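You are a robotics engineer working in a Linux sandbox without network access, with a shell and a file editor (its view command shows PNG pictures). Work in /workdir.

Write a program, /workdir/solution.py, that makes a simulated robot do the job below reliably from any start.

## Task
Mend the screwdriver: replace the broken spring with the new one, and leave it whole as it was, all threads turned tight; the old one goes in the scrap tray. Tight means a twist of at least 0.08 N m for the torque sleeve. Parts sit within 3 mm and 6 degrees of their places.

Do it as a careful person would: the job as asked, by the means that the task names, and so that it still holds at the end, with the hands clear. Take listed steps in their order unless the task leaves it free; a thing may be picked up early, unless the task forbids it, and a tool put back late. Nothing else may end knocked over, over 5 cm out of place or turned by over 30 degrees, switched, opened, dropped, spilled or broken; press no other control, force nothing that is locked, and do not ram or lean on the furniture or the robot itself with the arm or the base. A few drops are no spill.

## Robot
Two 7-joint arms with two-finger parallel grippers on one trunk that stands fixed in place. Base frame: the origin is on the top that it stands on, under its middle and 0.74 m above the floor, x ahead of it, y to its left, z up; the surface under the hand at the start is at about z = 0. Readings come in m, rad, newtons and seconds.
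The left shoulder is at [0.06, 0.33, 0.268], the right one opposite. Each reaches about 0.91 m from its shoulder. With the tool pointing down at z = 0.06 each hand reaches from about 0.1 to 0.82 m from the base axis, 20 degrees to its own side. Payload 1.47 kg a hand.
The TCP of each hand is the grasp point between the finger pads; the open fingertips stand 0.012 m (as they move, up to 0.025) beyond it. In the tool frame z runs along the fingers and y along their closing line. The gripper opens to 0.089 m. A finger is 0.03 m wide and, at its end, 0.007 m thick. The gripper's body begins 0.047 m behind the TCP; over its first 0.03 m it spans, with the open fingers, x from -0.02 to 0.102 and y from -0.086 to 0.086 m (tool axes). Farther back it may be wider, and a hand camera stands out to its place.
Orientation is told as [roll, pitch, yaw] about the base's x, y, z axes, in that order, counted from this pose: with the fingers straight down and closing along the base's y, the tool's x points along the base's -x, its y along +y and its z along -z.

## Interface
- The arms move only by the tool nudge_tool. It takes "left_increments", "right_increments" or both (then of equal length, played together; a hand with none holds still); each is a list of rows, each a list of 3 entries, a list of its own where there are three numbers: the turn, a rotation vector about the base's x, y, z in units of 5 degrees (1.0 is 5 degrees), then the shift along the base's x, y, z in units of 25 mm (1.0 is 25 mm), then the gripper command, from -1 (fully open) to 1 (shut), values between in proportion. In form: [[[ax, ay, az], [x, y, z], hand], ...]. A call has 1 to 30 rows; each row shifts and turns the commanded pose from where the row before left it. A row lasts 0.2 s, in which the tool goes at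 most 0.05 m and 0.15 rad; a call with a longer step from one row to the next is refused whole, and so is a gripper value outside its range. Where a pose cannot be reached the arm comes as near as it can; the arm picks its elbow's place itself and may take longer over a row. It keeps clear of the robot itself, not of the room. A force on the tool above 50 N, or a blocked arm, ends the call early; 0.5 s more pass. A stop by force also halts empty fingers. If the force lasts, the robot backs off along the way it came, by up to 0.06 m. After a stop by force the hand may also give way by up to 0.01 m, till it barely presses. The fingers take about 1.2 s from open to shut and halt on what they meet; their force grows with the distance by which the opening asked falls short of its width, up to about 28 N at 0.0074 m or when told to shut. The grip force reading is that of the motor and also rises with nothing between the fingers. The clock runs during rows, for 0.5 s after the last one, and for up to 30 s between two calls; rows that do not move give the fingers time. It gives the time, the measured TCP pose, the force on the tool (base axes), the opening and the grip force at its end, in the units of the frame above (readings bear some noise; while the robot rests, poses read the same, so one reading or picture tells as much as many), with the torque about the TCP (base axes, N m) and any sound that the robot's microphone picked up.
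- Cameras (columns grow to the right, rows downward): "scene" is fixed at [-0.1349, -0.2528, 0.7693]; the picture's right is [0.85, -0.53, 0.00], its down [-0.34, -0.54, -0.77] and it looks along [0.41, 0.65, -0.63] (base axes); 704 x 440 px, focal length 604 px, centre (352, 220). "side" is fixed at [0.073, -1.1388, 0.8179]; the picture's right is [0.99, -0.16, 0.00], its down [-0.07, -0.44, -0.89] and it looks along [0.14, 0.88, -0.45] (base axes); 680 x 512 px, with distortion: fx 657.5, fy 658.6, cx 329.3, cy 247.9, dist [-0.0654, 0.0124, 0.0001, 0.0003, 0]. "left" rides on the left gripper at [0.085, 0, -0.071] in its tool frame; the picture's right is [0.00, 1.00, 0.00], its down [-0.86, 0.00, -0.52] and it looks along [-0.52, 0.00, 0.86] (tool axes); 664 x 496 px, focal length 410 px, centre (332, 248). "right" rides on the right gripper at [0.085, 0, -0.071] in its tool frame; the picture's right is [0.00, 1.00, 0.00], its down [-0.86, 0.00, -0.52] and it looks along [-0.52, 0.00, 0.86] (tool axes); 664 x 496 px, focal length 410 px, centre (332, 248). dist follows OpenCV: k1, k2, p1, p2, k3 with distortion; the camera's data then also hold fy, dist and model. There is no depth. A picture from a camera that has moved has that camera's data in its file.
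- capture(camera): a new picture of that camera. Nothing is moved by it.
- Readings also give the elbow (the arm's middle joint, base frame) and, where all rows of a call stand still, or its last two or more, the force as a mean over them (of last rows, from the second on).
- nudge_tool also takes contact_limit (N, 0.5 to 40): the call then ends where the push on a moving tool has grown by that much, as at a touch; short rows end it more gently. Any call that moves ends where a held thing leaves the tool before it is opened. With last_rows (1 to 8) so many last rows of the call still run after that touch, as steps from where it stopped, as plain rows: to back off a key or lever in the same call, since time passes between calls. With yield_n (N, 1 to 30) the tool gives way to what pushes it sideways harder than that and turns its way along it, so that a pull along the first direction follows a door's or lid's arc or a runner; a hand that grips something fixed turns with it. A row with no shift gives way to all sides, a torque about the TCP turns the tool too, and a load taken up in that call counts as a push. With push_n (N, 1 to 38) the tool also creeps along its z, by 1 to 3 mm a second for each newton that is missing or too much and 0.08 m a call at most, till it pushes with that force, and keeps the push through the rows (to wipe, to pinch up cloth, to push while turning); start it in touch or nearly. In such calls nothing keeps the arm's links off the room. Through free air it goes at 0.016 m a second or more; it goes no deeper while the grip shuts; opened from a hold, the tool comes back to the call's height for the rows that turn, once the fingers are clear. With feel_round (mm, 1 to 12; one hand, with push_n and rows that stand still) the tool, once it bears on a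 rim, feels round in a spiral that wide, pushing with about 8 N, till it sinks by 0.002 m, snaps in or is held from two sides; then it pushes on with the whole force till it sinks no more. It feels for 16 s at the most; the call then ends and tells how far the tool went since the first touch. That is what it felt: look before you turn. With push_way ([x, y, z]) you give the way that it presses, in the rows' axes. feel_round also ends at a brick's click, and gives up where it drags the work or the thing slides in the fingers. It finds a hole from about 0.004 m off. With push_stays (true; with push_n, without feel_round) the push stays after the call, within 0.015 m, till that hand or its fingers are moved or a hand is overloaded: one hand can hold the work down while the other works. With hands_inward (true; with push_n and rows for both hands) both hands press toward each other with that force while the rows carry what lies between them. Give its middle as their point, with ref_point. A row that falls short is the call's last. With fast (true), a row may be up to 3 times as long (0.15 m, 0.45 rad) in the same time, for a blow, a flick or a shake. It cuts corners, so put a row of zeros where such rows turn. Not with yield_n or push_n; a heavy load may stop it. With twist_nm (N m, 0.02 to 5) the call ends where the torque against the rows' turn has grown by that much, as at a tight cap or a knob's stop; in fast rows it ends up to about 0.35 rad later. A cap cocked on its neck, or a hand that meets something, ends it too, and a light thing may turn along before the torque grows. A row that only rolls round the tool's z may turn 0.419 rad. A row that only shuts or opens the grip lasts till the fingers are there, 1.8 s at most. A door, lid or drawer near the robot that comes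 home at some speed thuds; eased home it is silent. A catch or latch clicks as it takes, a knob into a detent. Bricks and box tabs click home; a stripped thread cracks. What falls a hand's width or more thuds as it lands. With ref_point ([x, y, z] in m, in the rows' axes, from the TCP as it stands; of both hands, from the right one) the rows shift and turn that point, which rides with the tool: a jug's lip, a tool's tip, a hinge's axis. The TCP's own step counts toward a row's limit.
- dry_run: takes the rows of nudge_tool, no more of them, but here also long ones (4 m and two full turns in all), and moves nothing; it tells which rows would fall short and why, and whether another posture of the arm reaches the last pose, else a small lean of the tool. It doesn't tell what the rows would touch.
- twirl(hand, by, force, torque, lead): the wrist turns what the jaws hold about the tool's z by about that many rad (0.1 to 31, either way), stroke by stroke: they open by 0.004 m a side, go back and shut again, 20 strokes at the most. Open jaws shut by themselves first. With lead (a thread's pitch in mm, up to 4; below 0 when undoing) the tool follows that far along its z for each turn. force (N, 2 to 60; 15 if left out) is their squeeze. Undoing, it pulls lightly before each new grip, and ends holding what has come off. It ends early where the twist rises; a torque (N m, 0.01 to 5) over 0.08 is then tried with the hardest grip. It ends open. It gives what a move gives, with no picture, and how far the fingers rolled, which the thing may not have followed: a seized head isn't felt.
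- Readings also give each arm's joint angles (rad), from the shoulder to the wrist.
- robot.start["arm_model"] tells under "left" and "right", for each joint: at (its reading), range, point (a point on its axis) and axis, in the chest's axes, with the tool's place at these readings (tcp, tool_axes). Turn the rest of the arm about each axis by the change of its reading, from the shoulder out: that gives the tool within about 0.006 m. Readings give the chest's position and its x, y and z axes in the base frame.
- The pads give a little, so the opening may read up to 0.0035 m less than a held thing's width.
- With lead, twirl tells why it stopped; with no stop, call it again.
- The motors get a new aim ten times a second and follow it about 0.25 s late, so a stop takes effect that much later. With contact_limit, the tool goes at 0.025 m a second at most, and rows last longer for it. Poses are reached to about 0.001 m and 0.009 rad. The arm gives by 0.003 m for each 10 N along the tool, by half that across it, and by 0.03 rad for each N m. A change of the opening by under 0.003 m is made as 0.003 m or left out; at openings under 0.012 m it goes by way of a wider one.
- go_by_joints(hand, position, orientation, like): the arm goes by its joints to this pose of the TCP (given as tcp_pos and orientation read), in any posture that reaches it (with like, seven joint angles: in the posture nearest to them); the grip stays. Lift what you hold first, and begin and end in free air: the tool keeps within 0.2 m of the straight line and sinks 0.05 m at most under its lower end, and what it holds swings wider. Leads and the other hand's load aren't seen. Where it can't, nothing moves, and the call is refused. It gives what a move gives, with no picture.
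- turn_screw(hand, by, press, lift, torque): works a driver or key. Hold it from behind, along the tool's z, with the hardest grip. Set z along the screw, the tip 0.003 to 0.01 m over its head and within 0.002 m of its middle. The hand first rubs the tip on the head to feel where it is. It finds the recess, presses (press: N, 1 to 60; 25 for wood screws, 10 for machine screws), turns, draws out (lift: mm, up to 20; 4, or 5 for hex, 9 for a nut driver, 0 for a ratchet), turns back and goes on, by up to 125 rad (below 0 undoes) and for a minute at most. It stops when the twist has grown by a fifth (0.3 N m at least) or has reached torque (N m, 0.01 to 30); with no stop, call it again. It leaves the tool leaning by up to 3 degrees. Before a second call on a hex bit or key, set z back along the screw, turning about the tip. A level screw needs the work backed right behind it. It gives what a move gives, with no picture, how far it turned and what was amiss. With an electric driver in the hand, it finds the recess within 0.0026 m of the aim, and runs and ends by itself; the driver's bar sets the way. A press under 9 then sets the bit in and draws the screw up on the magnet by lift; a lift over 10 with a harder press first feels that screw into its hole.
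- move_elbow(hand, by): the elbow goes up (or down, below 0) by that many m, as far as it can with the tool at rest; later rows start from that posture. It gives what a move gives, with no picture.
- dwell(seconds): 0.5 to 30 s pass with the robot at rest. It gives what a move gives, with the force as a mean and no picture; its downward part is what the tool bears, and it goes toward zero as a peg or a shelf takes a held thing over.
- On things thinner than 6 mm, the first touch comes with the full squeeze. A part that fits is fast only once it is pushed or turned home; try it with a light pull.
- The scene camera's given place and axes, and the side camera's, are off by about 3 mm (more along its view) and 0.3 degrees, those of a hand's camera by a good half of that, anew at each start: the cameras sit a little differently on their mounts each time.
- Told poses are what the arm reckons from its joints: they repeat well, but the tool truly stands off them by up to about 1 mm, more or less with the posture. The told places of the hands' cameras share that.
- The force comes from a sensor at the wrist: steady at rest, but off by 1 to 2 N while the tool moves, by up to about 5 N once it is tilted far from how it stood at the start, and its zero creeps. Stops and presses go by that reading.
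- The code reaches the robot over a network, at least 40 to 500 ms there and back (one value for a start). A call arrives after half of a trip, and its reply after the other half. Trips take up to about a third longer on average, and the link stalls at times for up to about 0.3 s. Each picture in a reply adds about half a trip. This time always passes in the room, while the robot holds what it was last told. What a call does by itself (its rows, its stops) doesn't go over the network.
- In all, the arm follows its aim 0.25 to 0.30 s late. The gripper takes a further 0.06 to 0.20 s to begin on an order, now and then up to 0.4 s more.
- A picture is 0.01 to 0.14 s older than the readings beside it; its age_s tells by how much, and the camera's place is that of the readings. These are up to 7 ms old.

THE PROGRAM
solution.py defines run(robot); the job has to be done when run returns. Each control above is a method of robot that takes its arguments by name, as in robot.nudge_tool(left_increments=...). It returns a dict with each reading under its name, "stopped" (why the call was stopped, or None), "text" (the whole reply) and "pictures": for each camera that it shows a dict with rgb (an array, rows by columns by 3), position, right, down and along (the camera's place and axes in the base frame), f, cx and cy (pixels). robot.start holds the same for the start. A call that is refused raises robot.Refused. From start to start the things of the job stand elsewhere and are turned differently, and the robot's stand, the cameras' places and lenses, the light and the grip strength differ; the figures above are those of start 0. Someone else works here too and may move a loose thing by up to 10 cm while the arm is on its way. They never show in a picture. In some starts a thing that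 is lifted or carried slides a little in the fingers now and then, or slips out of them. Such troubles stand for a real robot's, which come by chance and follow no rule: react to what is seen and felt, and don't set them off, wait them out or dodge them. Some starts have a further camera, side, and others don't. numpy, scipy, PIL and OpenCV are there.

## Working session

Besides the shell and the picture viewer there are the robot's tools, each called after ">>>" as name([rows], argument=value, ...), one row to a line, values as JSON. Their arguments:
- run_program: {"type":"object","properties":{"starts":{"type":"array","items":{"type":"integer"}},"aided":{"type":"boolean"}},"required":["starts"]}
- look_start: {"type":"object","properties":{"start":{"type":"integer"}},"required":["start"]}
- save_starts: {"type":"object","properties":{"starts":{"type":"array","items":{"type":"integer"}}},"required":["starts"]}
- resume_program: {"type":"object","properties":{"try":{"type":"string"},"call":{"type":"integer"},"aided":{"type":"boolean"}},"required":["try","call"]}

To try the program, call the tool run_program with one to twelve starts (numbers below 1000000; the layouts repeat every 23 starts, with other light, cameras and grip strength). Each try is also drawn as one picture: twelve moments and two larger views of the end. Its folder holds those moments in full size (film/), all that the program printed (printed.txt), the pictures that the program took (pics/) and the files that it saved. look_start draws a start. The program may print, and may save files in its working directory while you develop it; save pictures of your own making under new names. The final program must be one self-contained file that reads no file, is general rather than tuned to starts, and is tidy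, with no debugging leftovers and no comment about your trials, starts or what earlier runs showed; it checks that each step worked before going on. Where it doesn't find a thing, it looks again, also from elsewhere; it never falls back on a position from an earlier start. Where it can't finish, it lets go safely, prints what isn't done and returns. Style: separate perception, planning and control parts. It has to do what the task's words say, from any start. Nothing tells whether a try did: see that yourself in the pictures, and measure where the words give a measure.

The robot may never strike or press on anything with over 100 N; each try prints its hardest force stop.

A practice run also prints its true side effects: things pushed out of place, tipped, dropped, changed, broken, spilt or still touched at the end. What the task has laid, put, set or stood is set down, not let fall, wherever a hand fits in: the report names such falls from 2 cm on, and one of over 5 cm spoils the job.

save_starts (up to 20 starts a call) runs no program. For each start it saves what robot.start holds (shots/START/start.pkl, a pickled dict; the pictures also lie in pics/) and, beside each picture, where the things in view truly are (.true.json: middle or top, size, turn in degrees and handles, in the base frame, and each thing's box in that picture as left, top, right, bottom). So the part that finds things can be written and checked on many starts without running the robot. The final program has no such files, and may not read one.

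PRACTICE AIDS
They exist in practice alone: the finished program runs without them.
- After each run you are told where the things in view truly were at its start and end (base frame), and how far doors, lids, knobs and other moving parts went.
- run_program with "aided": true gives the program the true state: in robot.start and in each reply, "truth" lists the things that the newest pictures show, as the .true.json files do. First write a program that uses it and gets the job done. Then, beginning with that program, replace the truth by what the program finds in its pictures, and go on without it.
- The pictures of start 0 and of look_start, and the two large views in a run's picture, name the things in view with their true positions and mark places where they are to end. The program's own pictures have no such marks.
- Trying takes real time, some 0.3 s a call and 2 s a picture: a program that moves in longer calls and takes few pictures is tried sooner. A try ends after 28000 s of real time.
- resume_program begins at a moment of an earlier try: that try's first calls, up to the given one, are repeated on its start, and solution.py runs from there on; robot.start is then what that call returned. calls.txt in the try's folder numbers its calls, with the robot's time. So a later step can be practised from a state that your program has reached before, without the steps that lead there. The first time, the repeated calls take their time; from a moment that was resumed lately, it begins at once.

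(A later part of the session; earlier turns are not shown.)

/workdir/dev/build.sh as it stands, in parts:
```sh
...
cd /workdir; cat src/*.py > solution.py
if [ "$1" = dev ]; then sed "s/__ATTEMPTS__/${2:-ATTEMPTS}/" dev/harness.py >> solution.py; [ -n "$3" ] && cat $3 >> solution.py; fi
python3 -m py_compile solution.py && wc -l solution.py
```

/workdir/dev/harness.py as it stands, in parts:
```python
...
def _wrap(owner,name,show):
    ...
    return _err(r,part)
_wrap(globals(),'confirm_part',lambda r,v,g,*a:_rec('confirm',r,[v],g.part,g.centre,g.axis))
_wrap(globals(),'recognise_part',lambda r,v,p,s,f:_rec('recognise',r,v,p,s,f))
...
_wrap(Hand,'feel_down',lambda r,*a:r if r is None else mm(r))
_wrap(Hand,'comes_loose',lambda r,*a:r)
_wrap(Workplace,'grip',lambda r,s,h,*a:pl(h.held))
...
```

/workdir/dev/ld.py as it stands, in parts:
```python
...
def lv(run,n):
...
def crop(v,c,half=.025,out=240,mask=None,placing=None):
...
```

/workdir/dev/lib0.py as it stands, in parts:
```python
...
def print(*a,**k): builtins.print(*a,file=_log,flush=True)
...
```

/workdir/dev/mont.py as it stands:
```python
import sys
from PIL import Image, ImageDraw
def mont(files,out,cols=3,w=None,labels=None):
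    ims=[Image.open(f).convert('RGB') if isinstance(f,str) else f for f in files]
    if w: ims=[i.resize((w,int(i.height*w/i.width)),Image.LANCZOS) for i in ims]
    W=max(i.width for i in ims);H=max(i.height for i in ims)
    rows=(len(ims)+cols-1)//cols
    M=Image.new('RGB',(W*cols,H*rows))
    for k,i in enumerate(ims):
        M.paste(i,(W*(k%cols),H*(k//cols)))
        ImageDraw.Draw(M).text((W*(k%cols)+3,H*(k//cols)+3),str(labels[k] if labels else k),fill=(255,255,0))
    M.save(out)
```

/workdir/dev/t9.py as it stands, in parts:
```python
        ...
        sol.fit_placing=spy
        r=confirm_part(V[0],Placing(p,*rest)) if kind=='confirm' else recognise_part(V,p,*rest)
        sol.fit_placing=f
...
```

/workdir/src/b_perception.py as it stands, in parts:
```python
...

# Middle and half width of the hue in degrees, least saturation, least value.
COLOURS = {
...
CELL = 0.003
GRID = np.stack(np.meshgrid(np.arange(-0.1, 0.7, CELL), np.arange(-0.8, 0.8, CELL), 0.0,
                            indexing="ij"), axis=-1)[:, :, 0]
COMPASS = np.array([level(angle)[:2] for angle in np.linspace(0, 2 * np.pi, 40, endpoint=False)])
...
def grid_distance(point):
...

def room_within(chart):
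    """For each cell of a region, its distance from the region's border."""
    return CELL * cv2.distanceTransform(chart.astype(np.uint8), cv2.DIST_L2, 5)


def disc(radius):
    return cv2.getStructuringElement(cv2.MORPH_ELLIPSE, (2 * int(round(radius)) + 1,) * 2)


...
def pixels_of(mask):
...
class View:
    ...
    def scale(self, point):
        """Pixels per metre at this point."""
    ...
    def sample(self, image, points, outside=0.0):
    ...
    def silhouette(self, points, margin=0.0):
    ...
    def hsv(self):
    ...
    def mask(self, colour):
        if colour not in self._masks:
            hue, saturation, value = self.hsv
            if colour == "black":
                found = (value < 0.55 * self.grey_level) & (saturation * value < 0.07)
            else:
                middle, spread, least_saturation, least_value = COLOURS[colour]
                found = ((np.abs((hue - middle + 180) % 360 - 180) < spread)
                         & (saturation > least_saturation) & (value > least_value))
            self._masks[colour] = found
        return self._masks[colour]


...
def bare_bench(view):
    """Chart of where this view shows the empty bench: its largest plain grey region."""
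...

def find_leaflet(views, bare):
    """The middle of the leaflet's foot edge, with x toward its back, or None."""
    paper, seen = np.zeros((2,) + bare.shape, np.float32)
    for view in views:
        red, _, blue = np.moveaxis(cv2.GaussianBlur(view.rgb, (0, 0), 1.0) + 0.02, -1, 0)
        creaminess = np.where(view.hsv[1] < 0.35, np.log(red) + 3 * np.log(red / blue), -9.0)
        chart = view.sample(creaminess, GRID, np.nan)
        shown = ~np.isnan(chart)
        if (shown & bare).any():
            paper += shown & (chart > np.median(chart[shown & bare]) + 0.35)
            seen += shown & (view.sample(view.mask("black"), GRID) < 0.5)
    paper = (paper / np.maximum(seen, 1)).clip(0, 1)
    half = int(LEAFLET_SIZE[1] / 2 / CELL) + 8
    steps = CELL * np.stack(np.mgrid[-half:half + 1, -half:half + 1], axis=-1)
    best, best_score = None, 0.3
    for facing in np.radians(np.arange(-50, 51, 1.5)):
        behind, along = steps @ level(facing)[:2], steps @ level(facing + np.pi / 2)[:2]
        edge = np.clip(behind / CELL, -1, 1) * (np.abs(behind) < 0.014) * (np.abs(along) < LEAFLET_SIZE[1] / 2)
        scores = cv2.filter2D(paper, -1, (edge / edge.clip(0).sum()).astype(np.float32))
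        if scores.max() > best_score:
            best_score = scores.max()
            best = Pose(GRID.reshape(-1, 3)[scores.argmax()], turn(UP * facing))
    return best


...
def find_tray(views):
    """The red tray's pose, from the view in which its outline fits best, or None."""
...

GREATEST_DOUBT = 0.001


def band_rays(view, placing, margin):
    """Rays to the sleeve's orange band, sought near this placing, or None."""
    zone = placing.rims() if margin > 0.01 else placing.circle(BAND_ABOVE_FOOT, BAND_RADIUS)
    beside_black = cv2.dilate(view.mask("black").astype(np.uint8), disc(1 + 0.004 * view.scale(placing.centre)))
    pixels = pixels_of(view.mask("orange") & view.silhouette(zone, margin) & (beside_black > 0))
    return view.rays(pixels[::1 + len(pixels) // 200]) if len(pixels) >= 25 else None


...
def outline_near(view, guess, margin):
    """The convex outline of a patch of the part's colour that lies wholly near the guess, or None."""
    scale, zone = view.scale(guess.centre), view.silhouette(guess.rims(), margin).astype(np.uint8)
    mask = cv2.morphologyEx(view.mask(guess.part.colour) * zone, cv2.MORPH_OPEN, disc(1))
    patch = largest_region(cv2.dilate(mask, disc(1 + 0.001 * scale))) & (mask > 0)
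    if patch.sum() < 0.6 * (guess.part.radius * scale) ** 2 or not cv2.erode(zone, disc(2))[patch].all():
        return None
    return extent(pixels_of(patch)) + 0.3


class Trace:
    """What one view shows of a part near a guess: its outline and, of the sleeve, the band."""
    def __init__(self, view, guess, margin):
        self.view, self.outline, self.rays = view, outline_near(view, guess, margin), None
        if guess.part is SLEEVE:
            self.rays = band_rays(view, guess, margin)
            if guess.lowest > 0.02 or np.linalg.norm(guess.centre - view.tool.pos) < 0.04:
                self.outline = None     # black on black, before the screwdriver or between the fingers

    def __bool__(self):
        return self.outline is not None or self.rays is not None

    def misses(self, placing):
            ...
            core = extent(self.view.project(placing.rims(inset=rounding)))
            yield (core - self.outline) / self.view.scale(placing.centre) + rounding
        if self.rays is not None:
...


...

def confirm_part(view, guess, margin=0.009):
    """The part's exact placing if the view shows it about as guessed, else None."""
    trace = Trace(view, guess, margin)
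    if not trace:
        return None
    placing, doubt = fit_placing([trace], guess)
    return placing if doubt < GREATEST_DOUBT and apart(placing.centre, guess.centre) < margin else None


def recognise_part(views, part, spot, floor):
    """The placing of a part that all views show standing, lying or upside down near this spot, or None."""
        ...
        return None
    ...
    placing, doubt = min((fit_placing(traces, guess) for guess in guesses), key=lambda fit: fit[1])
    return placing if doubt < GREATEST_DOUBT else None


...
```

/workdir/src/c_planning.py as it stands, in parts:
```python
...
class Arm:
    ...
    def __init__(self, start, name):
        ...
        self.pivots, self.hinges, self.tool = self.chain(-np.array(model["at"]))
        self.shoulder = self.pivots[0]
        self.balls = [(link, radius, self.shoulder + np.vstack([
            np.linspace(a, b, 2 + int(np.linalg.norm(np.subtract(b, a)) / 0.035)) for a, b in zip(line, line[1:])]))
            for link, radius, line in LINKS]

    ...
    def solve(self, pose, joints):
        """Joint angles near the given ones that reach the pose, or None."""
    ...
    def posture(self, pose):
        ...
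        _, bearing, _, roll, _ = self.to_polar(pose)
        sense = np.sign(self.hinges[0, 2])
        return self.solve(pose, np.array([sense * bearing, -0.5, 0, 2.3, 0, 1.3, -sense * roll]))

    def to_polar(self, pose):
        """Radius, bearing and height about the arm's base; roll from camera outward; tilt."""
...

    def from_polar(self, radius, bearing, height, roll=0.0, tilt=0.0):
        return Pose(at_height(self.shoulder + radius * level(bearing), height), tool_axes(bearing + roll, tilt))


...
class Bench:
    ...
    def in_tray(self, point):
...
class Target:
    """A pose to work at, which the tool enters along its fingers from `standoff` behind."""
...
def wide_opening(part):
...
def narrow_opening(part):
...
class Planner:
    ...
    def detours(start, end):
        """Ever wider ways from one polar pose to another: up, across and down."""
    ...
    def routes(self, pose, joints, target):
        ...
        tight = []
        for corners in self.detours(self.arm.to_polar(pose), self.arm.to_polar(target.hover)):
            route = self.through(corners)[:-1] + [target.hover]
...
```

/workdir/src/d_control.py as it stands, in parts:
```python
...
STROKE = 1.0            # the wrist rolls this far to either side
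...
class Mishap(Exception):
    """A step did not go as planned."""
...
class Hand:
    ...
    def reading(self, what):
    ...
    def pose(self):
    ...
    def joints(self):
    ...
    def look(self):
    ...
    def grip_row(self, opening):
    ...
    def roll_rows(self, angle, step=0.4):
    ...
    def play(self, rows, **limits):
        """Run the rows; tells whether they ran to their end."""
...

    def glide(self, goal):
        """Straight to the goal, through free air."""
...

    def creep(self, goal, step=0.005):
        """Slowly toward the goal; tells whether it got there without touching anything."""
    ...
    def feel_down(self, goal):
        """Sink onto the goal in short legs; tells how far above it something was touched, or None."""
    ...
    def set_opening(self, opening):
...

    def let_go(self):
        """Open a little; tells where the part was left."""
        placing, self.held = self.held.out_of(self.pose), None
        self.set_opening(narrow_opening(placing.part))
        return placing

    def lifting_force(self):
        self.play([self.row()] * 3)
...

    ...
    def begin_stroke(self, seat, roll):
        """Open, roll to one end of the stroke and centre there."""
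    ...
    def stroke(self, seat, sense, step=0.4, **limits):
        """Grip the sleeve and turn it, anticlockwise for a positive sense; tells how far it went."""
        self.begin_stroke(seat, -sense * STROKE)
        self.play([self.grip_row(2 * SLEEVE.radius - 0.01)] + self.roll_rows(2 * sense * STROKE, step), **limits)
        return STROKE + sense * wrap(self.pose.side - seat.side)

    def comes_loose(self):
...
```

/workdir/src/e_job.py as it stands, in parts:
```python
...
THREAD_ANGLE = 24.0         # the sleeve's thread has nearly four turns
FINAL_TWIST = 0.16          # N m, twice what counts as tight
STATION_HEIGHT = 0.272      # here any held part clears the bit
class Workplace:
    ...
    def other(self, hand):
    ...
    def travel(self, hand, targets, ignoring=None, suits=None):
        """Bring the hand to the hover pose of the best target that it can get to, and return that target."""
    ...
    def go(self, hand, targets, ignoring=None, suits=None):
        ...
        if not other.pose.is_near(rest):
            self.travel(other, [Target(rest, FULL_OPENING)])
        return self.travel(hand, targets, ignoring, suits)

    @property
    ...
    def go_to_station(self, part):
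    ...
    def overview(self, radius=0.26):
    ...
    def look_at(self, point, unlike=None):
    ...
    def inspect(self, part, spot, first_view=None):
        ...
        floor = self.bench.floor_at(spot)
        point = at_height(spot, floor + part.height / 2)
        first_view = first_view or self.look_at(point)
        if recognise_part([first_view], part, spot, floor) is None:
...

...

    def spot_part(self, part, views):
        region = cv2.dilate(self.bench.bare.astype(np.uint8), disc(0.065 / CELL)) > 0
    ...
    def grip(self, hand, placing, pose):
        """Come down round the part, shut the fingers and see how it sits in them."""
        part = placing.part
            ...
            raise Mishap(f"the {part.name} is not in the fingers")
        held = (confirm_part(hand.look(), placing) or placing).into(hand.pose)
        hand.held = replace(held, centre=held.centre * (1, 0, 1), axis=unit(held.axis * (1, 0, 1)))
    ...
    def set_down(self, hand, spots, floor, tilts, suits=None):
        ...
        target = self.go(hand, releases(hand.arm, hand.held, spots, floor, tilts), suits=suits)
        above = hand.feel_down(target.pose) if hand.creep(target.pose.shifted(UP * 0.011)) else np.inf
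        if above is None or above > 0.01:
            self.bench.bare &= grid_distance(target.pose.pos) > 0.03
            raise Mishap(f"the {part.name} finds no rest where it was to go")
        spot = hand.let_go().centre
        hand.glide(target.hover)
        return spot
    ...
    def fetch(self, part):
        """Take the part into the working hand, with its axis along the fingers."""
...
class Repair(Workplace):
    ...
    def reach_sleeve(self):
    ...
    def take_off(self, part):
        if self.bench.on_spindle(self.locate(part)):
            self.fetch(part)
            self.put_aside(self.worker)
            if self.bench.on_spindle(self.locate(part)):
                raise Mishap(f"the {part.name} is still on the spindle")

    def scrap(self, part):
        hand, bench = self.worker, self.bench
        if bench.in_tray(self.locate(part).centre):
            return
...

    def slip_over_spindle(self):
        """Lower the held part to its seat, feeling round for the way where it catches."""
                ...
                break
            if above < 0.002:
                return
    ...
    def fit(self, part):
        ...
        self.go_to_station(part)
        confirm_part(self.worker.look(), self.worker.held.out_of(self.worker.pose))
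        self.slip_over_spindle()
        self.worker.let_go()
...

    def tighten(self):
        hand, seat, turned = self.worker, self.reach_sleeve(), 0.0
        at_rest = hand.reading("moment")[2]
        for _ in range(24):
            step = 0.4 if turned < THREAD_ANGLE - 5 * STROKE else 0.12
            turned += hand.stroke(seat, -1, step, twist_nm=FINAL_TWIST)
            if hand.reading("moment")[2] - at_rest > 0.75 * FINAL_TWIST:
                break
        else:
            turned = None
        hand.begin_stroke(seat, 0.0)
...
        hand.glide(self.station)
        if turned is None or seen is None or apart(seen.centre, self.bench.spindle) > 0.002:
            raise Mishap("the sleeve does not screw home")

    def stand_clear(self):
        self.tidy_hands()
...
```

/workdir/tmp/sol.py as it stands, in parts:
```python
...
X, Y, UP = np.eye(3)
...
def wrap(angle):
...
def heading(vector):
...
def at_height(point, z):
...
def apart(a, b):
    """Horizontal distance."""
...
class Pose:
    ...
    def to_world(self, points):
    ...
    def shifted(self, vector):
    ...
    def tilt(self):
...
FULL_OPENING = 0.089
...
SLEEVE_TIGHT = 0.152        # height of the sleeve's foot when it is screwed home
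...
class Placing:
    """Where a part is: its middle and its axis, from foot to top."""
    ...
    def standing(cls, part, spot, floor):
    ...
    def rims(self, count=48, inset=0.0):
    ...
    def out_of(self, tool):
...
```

```bash
cd /workdir && cat > dev/ed.py <<'E'
def edit(path,*pairs):
    p='/workdir/'+path;s=open(p).read()
    for a,b in pairs:
        if isinstance(a,tuple):
            i=s.index(a[0]);j=s.index(a[1],i) if a[1] else len(s);s=s[:i]+b+s[j:]
        else:
            assert a in s,a
            s=s.replace(a,b)
    open(p,'w').write(s)
E
cd dev; python3 - <<'E'
from ed import edit
edit('src/b_perception.py',
(('# Middle and half width','CELL = '),'''# Middle and half width of the hue in degrees, least saturation, least chroma.
COLOURS = {
    "blue": (228, 17, 0.45, 0.035),
    "yellow": (47, 14, 0.48, 0.06),
    "orange": (38, 14, 0.45, 0.09),
    "rust": (19, 12, 0.42, 0.03),
    "red": (358, 11, 0.50, 0.05),
    "teal": (196, 15, 0.45, 0.04),
}

'''),
('least_saturation, least_value = ','least_saturation, least_chroma = '),('(value > least_value))','(saturation * value > least_chroma))'),
('GREATEST_DOUBT = 0.001\n','GREATEST_DOUBT = 0.1     # the misfit that is allowed, as a share of a part\'s radius\n'),
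('''    beside_black = cv2.dilate(view.mask("black").astype(np.uint8), disc(1 + 0.004 * view.scale(placing.centre)))
    pixels = pixels_of(view.mask("orange") & view.silhouette(zone, margin) & (beside_black > 0))
''','''    scale = view.scale(placing.centre)
    deep_in_black = depth_within(view.mask("black")) > 0.008 * scale
    beside_sleeve = depth_within(~deep_in_black) < 1 + 0.012 * scale
    pixels = pixels_of(view.mask("orange") & view.silhouette(zone, margin) & beside_sleeve)
'''),
(('def room_within','def disc'),'''def depth_within(mask):
    """For each pixel of a region, its distance from the region's border."""
    return cv2.distanceTransform(mask.astype(np.uint8), cv2.DIST_L2, 5)


def room_within(chart):
    return CELL * depth_within(chart)


'''),
('''    mask = cv2.morphologyEx(view.mask(guess.part.colour) * zone, cv2.MORPH_OPEN, disc(1))
''','''    mask = view.mask("black") | view.mask("orange") if guess.part is SLEEVE else view.mask(guess.part.colour)
    mask = cv2.morphologyEx(cv2.morphologyEx(mask * zone, cv2.MORPH_CLOSE, disc(1)), cv2.MORPH_OPEN, disc(1))
'''),
('def confirm_part(view, guess, margin=0.009):','def confirm_part(view, guess, partly_hidden=False):'),
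('''    trace = Trace(view, guess, margin)
    if not trace''','''    margin, allowed = 0.009, GREATEST_DOUBT * guess.part.radius * (2 if partly_hidden else 1)
    trace = Trace(view, guess, margin)
    if not trace'''),
('doubt < GREATEST_DOUBT and','doubt < allowed and'),('doubt < GREATEST_DOUBT else','doubt < GREATEST_DOUBT * part.radius else'),
)
edit('src/c_planning.py',
('''        sense = np.sign(self.hinges[0, 2])
        return self.solve(pose, np.array([sense * bearing, -0.5, 0, 2.3, 0, 1.3, -sense * roll]))
''','''        return self.solve(pose, np.array([self.sense * bearing, -0.5, 0, 2.3, 0, 1.3, -self.sense * roll]))
'''),
('''        self.shoulder = self.pivots[0]
''','''        self.shoulder = self.pivots[0]
        self.sense = np.sign(self.hinges[0, 2])
'''),
(('    def to_polar','    def from_polar'),'''    def to_polar(self, pose, joints=None):
        """Radius, bearing and height about the arm's base; the wrist's roll from camera outward; tilt."""
        bearing = heading(pose.pos - self.shoulder)
        about = 0.0 if joints is None else -0.5 * self.sense * joints[6]
        roll = about + wrap(pose.side - bearing - about)
        return np.array([apart(pose.pos, self.shoulder), bearing, pose.pos[2], roll, pose.tilt])

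'''),
('self.detours(self.arm.to_polar(pose),','self.detours(self.arm.to_polar(pose, joints),'),
)
edit('src/d_control.py',
('''    def glide(self, goal):''','''    def straighten(self):
        """Bring the elbow into its usual place; for high, free air only."""
        posture = self.arm.posture(self.pose)
        if posture is not None and np.abs(posture - self.joints).max() > 0.2:
            self.readings = self.robot.go_by_joints(
                hand=self.name, position=self.pose.pos.tolist(),
                orientation=self.reading("orientation").tolist(), like=posture.tolist())

    def glide(self, goal):'''),
('''        self.play([self.grip_row(2 * SLEEVE.radius - 0.01)] + self.roll_rows(2 * sense * STROKE, step), **limits)
        return STROKE + sense * wrap(self.pose.side - seat.side)
''','''        return self.play([self.grip_row(SLEEVE_GRIP)] + self.roll_rows(2 * sense * STROKE, step), **limits)

    def cinch(self, seat, twist):
        """Turn the sleeve clockwise bit by bit; tells whether it came to resist with this twist."""
        self.begin_stroke(seat, STROKE)
        at_rest = self.reading("moment")[2]
        self.set_opening(SLEEVE_GRIP)
        for row in self.roll_rows(-2 * STROKE, 0.08):
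            self.play([row])
            if self.reading("moment")[2] - at_rest >= twist:
                return True
        return False
'''),
('tells how far it went."""','tells whether it went all the way."""'),
('STILL = ','SLEEVE_GRIP = 2 * SLEEVE.radius - 0.01\nSTILL = '),
)
edit('src/e_job.py',
('FINAL_TWIST = 0.16          # N m, twice what counts as tight','SEATING_TWIST = 0.1         # N m, felt as the sleeve nears its stop\nFINAL_TWIST = 0.2           # N m, well over the 0.08 that count as tight'),
('''            self.travel(other, [Target(rest, FULL_OPENING)])
''','''            self.travel(other, [Target(rest, FULL_OPENING)])
            other.straighten()
'''),
(('        first_view = first_view or','    def spot_part'),'''        try:
            views = [first_view or self.look_at(point)]
            placing = recognise_part(views, part, spot, floor)
            if placing:
                views.insert(0, self.look_at(placing.centre, views[0].tool.side))
                return recognise_part(views, part, placing.centre, floor)
        except NoWay:
            pass
        return placing

    def seen_on_spindle(self, part):
        self.go_to_station(part)
        seat = Placing.standing(part, self.bench.spindle, part.seat)
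        placing = confirm_part(self.worker.look(), seat, partly_hidden=True)
        return placing if placing and apart(placing.centre, seat.centre) < 0.003 else None

'''),
('        point = at_height(spot, floor + part.height / 2)\n','        point, placing = at_height(spot, floor + part.height / 2), None\n'),
('''        self.fetch(part)
        offsets = sorted(''','''        self.fetch(part)
        self.go_to_station(part)
        bench.tray = find_tray([hand.look()])
        if bench.tray is None:
            self.overview()
        if bench.tray is None:
            raise Mishap("the scrap tray is nowhere to be seen")
        offsets = sorted('''),
('''        above = hand.feel_down(target.pose) if hand.creep(target.pose.shifted(UP * 0.011)) else np.inf
        if above is None or above > 0.01:
            self.bench.bare &= grid_distance(target.pose.pos) > 0.03
''','''        spot = at_height(target.pose.to_world(hand.held.centre), floor)
        vacant = looks_vacant(hand.look(), spot, part, self.bench.in_tray(spot))
        if not vacant or not hand.creep(target.pose.shifted(UP * 0.016)) or hand.feel_down(target.pose) is None:
            self.bench.bare &= grid_distance(spot) > 0.005
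'''),
('''        spot = hand.let_go().centre
''','''        hand.let_go()
'''),
('''        confirm_part(self.worker.look(), self.worker.held.out_of(self.worker.pose))
''','''        self.check_grip()
'''),
('''    def slip_over_spindle(self):''','''    def check_grip(self):
        expected = self.worker.held.out_of(self.worker.pose)
        seen = confirm_part(self.worker.look(), expected, partly_hidden=True)
        if seen and apart(seen.centre, expected.centre) > 0.0018:
            raise Mishap(f"the {expected.part.name} has slid in the fingers")

    def slip_over_spindle(self):'''),
(('    def tighten(self):','    def stand_clear'),'''    def tighten(self):
        hand, seat, tight = self.worker, self.reach_sleeve(), False
        for turned in np.arange(0, 2 * THREAD_ANGLE, 2 * STROKE):
            step = 0.4 if turned < THREAD_ANGLE - 4 * STROKE else 0.15
            tight = not hand.stroke(seat, -1, step, twist_nm=SEATING_TWIST) and hand.cinch(seat, FINAL_TWIST)
            if tight:
                break
        hand.set_opening(wide_opening(SLEEVE))
        seen = confirm_part(hand.look(), Placing.standing(SLEEVE, self.bench.spindle, SLEEVE_TIGHT))
        hand.glide(self.station)
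        if not tight or seen is None or apart(seen.centre, self.bench.spindle) > 0.0025:
            raise Mishap("the sleeve does not screw home")

'''),
)
edit('src/d_control.py',(('    def let_go','    def lifting_force'),'''    def let_go(self):
        part, self.held = self.held.part, None
        self.set_opening(narrow_opening(part))

'''))
edit('src/b_perception.py',('def find_leaflet(','''def looks_vacant(view, spot, part, in_tray):
    """Whether nothing but the bench, or the tray's floor, shows where the part is to stand."""
    area = grid_distance(spot) < part.radius + 0.006
    empty = view.sample(view.mask("red"), GRID[area] + UP * spot[2]) if in_tray else bare_bench(view)[area]
    return empty.mean() > 0.75


def find_leaflet('''))
edit('dev/harness.py',("_wrap(Hand,'comes_loose'","_wrap(globals(),'looks_vacant',lambda r,*a:r)\n_wrap(Hand,'cinch',lambda r,*a:r)\n_wrap(Hand,'comes_loose'"),("lambda r,v,g,*a:_rec","lambda r,v,g,*a:_rec"))
edit('dev/t9.py',("confirm_part(V[0],Placing(p,*rest))","confirm_part(V[0],Placing(p,*rest),rest[0][2]>.1)"))
E
python3 t9.py '012_*'; cd ..; bash dev/build.sh dev 4
```

```text
012_start0 confirm [40] new spring hand there 1 None [1.42]
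012_start2 recognise [155] broken spring bench there 0 [0.8 0.6 0. ] [0.52 0.39]
('broken spring', 'bench') 3 doubt med/max 0.41 0.42 err mean [ 0.6 -0.3] max [1.2 1.4]
('broken spring', 'hand') 3 doubt med/max 0.64 0.7 err mean [ 2.9 -0.9] max [3.7 1.8]
('broken spring', 'spin') 3 doubt med/max 0.47 0.54 err mean [ 0.9 -0.5] max [1.4 0.9]
('new spring', 'bench') 24 doubt med/max 0.35 0.66 err mean [ 0.2 -0.2] max [1.7 1.6]
('new spring', 'hand') 8 doubt med/max 0.5 1.63 err mean [ 0.4 -0.3] max [1.8 2.5]
('new spring', 'spin') 3 doubt med/max 0.8 1.09 err mean [ 0.6 -0.6] max [1.4 1.2]
('thrust ring', 'bench') 9 doubt med/max 0.23 0.28 err mean [-0.1 -0.4] max [1.6 1.5]
('thrust ring', 'hand') 9 doubt med/max 0.49 0.71 err mean [ 1.  -0.8] max [1.9 2.4]
('thrust ring', 'spin') 6 doubt med/max 0.27 0.38 err mean [ 0.3 -0.4] max [1.  1.5]
('torque sleeve', 'bench') 24 doubt med/max 0.93 1.09 err mean [0.4 0.4] max [1.  2.3]
('torque sleeve', 'hand') 20 doubt med/max 0.39 0.46 err mean [-0.  -0.4] max [1.5 1.4]
('torque sleeve', 'spin') 13 doubt med/max 0.37 0.42 err mean [-0.5  0. ] max [2.2 3.7]
1737 solution.py
```

```bash
cd /workdir/dev; python3 - <<'E'
from ed import edit
edit('src/b_perception.py',
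(('        self.view, self.outline, self.rays = view, outline_near','    def __bool__'),'''        between_fingers = np.linalg.norm(guess.centre - view.tool.pos) < 0.04
        partly_hidden = between_fingers or guess.lowest > 0.02
        self.view = view
        self.free_sides = COMPASS[:, 1] < (-0.5 if between_fingers else 0.4 if partly_hidden else np.inf)
        self.rays = band_rays(view, guess, margin) if guess.part is SLEEVE else None
        self.outline = None if guess.part is SLEEVE and partly_hidden else outline_near(view, guess, margin)

'''),
('yield (core - self.outline) / self','yield (core - self.outline)[self.free_sides] / self'),
('def confirm_part(view, guess, partly_hidden=False):','def confirm_part(view, guess, margin=0.009):'),
('''    margin, allowed = 0.009, GREATEST_DOUBT * guess.part.radius * (2 if partly_hidden else 1)
''',''),
('''    return placing if doubt < allowed and apart(placing.centre, guess.centre) < margin else None''','''    fits = doubt < GREATEST_DOUBT * guess.part.radius and apart(placing.centre, guess.centre) < margin
    return placing if fits else None'''))
edit('src/e_job.py',(', partly_hidden=True',''),('(confirm_part(hand.look(), placing) or placing).into','placing.into'),
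('part, shut the fingers and see how it sits in them.','part and shut the fingers on it.'),('> 0.0018:','> 0.002:'),('above < 0.002:','above < 0.0028:'))
edit('dev/t9.py',(",rest[0][2]>.1)",")"))
E
python3 t9.py '012_*'; python3 - <<'E'
from ld import *
ims=[]
for d in sorted(glob.glob('/workdir/runs/012_*/percep.pkl')):
    run=d.split('/')[-2]
    for kind,ns,name,rest,res in pickle.load(open(d,'rb')):
        if name=='broken spring' and kind=='recognise':
            v=lv(run,ns[0]);c=np.array(v.T[name]['centre']);ims+=[crop(v,c,.06,300,v.mask('rust')),crop(v,c,.06,300,v.mask('red'))]
            m=v.silhouette(Placing(OLD_SPRING,c).rims(inset=.002));o=v.silhouette(Placing(OLD_SPRING,c).rims(),.02)&~v.silhouette(Placing(OLD_SPRING,c).rims(),.004)&(v.hsv[1]>.4)
            print([np.percentile((v.hsv[0][k]+180)%360-180,[5,25,50,75,95]).round() for k in(m,o)],looks_vacant(v,at_height(c,.004),OLD_SPRING,True))
mont(ims,'../tmp/a.png',6)
E
```

```text
012_start2 recognise [155] broken spring bench there 0 [0.8 0.6 0. ] [0.52 0.39]
('broken spring', 'bench') 3 doubt med/max 0.41 0.42 err mean [ 0.6 -0.3] max [1.2 1.4]
('broken spring', 'hand') 3 doubt med/max 0.2 0.21 err mean [ 3.3 -0.9] max [4.3 1.2]
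('broken spring', 'spin') 3 doubt med/max 0.38 0.45 err mean [ 0.5 -0.3] max [1.2 0.8]
('new spring', 'bench') 24 doubt med/max 0.35 0.66 err mean [ 0.2 -0.2] max [1.7 1.6]
('new spring', 'hand') 9 doubt med/max 0.14 0.29 err mean [ 0.3 -0.2] max [1.3 2.1]
('new spring', 'spin') 3 doubt med/max 0.6 0.65 err mean [-0.3 -0.2] max [1.1 0.5]
('thrust ring', 'bench') 9 doubt med/max 0.23 0.28 err mean [-0.1 -0.4] max [1.6 1.5]
('thrust ring', 'hand') 9 doubt med/max 0.19 0.25 err mean [ 1.2 -1. ] max [2.  2.6]
('thrust ring', 'spin') 6 doubt med/max 0.32 0.41 err mean [ 0.3 -0.4] max [1.3 1.4]
('torque sleeve', 'bench') 24 doubt med/max 0.93 1.09 err mean [0.4 0.4] max [1.  2.3]
('torque sleeve', 'hand') 20 doubt med/max 0.39 0.46 err mean [-0.  -0.4] max [1.5 1.4]
('torque sleeve', 'spin') 13 doubt med/max 0.37 0.42 err mean [-0.5  0. ] max [2.2 3.7]
[array([ 3., 13., 16., 18., 20.]), array([2., 2., 3., 3., 4.])] False
[array([ 5., 15., 17., 19., 21.]), array([2., 3., 3., 3., 4.])] False
[array([ 2., 13., 16., 18., 19.]), array([1., 2., 2., 3., 4.])] False
```

View /workdir/tmp/a.png

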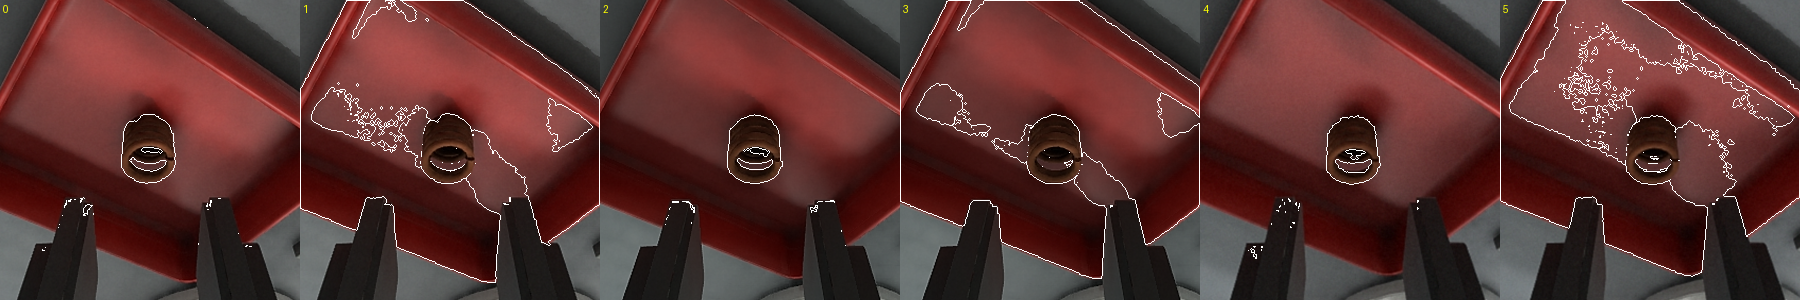

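```bash
cd /workdir && wc -l src/*.py && cat src/a_base.py
```

```text
  192 src/a_base.py
  399 src/b_perception.py
  461 src/c_planning.py
  166 src/d_control.py
  443 src/e_job.py
 1661 total
"""Replace the clutch spring of a cordless screwdriver that stands in a holder.

From the bottom up, the spindle carries a spring, a thrust ring and, screwed on
over both, the torque sleeve.  The program unscrews the sleeve, takes off ring and
broken spring, lays that in the scrap tray, and builds the clutch up again round
the new spring.

Sections: geometry and part data, perception, planning, control, the job.
Lengths are in metres, angles in radians; the bench top is z = 0.
"""
from dataclasses import dataclass, field, replace
from functools import cached_property, lru_cache
from itertools import islice, product

import cv2
import numpy as np
from scipy.ndimage import map_coordinates
from scipy.optimize import least_squares
from scipy.spatial.distance import cdist
from scipy.spatial.transform import Rotation

# =============================================================================
# Geometry
# =============================================================================

X, Y, UP = np.eye(3)
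FINGERS_DOWN = np.diag([-1.0, 1.0, -1.0])


def unit(vector):
    return vector / np.linalg.norm(vector, axis=-1, keepdims=True)


def wrap(angle):
    return (angle + np.pi) % (2 * np.pi) - np.pi


def heading(vector):
    return np.arctan2(vector[1], vector[0])


def level(angle):
    """The horizontal unit vector with this heading."""
    return np.array([np.cos(angle), np.sin(angle), 0.0])


def at_height(point, z):
    return np.array([point[0], point[1], z])


def apart(a, b):
    """Horizontal distance."""
    return float(np.hypot(a[0] - b[0], a[1] - b[1]))


def turn(vector):
    """The matrix of a rotation vector."""
    return cv2.Rodrigues(np.asarray(vector, float))[0]


def turn_between(start, end):
    return Rotation.from_matrix(end @ start.T).as_rotvec()


def tool_axes(side, tilt=0.0):
    """Tool axes with the camera toward the heading `side`; a positive tilt raises the camera."""
    return turn(UP * (side + np.pi)) @ FINGERS_DOWN @ turn(Y * tilt)


@dataclass(frozen=True, eq=False)
class Pose:
    pos: np.ndarray
    axes: np.ndarray

    def to_world(self, points):
        return self.pos + np.asarray(points) @ self.axes.T

    def to_local(self, points):
        return (np.asarray(points) - self.pos) @ self.axes

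    def shifted(self, vector):
        return Pose(self.pos + vector, self.axes)

    def toward(self, other, share):
        return Pose(self.pos + share * (other.pos - self.pos),
                    turn(share * turn_between(self.axes, other.axes)) @ self.axes)

    def is_near(self, other):
        return (np.linalg.norm(other.pos - self.pos) < 0.005
                and np.linalg.norm(turn_between(self.axes, other.axes)) < 0.05)

    @property
    def side(self):
        return wrap(heading(self.axes[:, 1]) + np.pi / 2)

    @property
    def tilt(self):
        return np.arctan2(self.axes[2, 0], -self.axes[2, 2])


FULL_OPENING = 0.089
FINGER_HALF_WIDTH = 0.015
HAND_CAMERA = np.array([0.085, 0.0, -0.071])
HAND_SIGHT = np.array([-0.518, 0.0, 0.855])


def finger_reach(opening):
    """How far the fingertips stand beyond the TCP; they swing on 55 mm links."""
    return np.sqrt(0.0547 ** 2 - (opening / 2 - 0.0095) ** 2) - 0.0297


# =============================================================================
# The things of the job
# =============================================================================


@dataclass(frozen=True)
class Part:
    """A cylindrical part of the clutch."""
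    name: str
    colour: str
    radius: float
    height: float
    rounding: float     # of its edges
    seat: float         # height of its foot when it rests loose on the screwdriver
    bare: float         # how much of it the fingertips leave free above its foot


SLEEVE = Part("torque sleeve", "black", 0.0182, 0.045, 0.0005, 0.158, 0.009)
RING = Part("thrust ring", "yellow", 0.0117, 0.009, 0.0005, 0.184, 0.0015)
OLD_SPRING = Part("broken spring", "rust", 0.0102, 0.020, 0.002, 0.164, 0.003)
NEW_SPRING = Part("new spring", "blue", 0.0102, 0.020, 0.002, 0.164, 0.003)

SLEEVE_TIGHT = 0.152        # height of the sleeve's foot when it is screwed home
BAND_ABOVE_FOOT = 0.003     # the orange band round the sleeve
BAND_RADIUS = 0.0185
BIT_TIP = 0.219
PLATE_HALF = np.array([0.044, 0.044, 0.004])
SOCKET_HALF = np.array([0.032, 0.032, 0.019])
TRAY_HALF = np.array([0.06, 0.05, 0.015])
TRAY_FLOOR = 0.004
LEAFLET_SIZE = np.array([0.193, 0.42, 0.265])     # leaning back, wide, high


@dataclass(frozen=True, eq=False)
class Placing:
    """Where a part is: its middle and its axis, from foot to top."""
    part: Part
    centre: np.ndarray
    axis: np.ndarray = field(default_factory=UP.copy)

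    @classmethod
    def standing(cls, part, spot, floor):
        return cls(part, at_height(spot, floor + part.height / 2))

    @property
    def upright(self):
        return self.axis[2] > 0.7

    @property
    def lying(self):
        return abs(self.axis[2]) <= 0.7

    @property
    def lowest(self):
        steep = min(abs(self.axis[2]), 1.0)
        return self.centre[2] - self.part.height / 2 * steep - self.part.radius * np.sqrt(1 - steep ** 2)

    def circle(self, above_foot, radius, count=48):
        first = unit(np.cross(self.axis, X if abs(self.axis[2]) > 0.7 else UP))
        angles = np.linspace(0, 2 * np.pi, count, endpoint=False)[:, None]
        spokes = np.cos(angles) * first + np.sin(angles) * np.cross(self.axis, first)
        return self.centre + (above_foot - self.part.height / 2) * self.axis + radius * spokes

    def rims(self, count=48, inset=0.0):
        return np.vstack([self.circle(height, self.part.radius - inset, count)
                          for height in (inset, self.part.height - inset)])

    def settled(self):
        """How the part comes to rest when it is let go with its lowest edge on a floor."""
        axis = level(heading(self.axis)) if self.lying else np.sign(self.axis[2]) * UP
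        rise = self.part.radius if self.lying else self.part.height / 2
        return Placing(self.part, at_height(self.centre, self.lowest + rise), axis)

    def into(self, tool):
        """The same placing, told in the tool's frame."""
        return Placing(self.part, tool.to_local(self.centre), self.axis @ tool.axes)

    def out_of(self, tool):
        return Placing(self.part, tool.to_world(self.centre), tool.axes @ self.axis)
```

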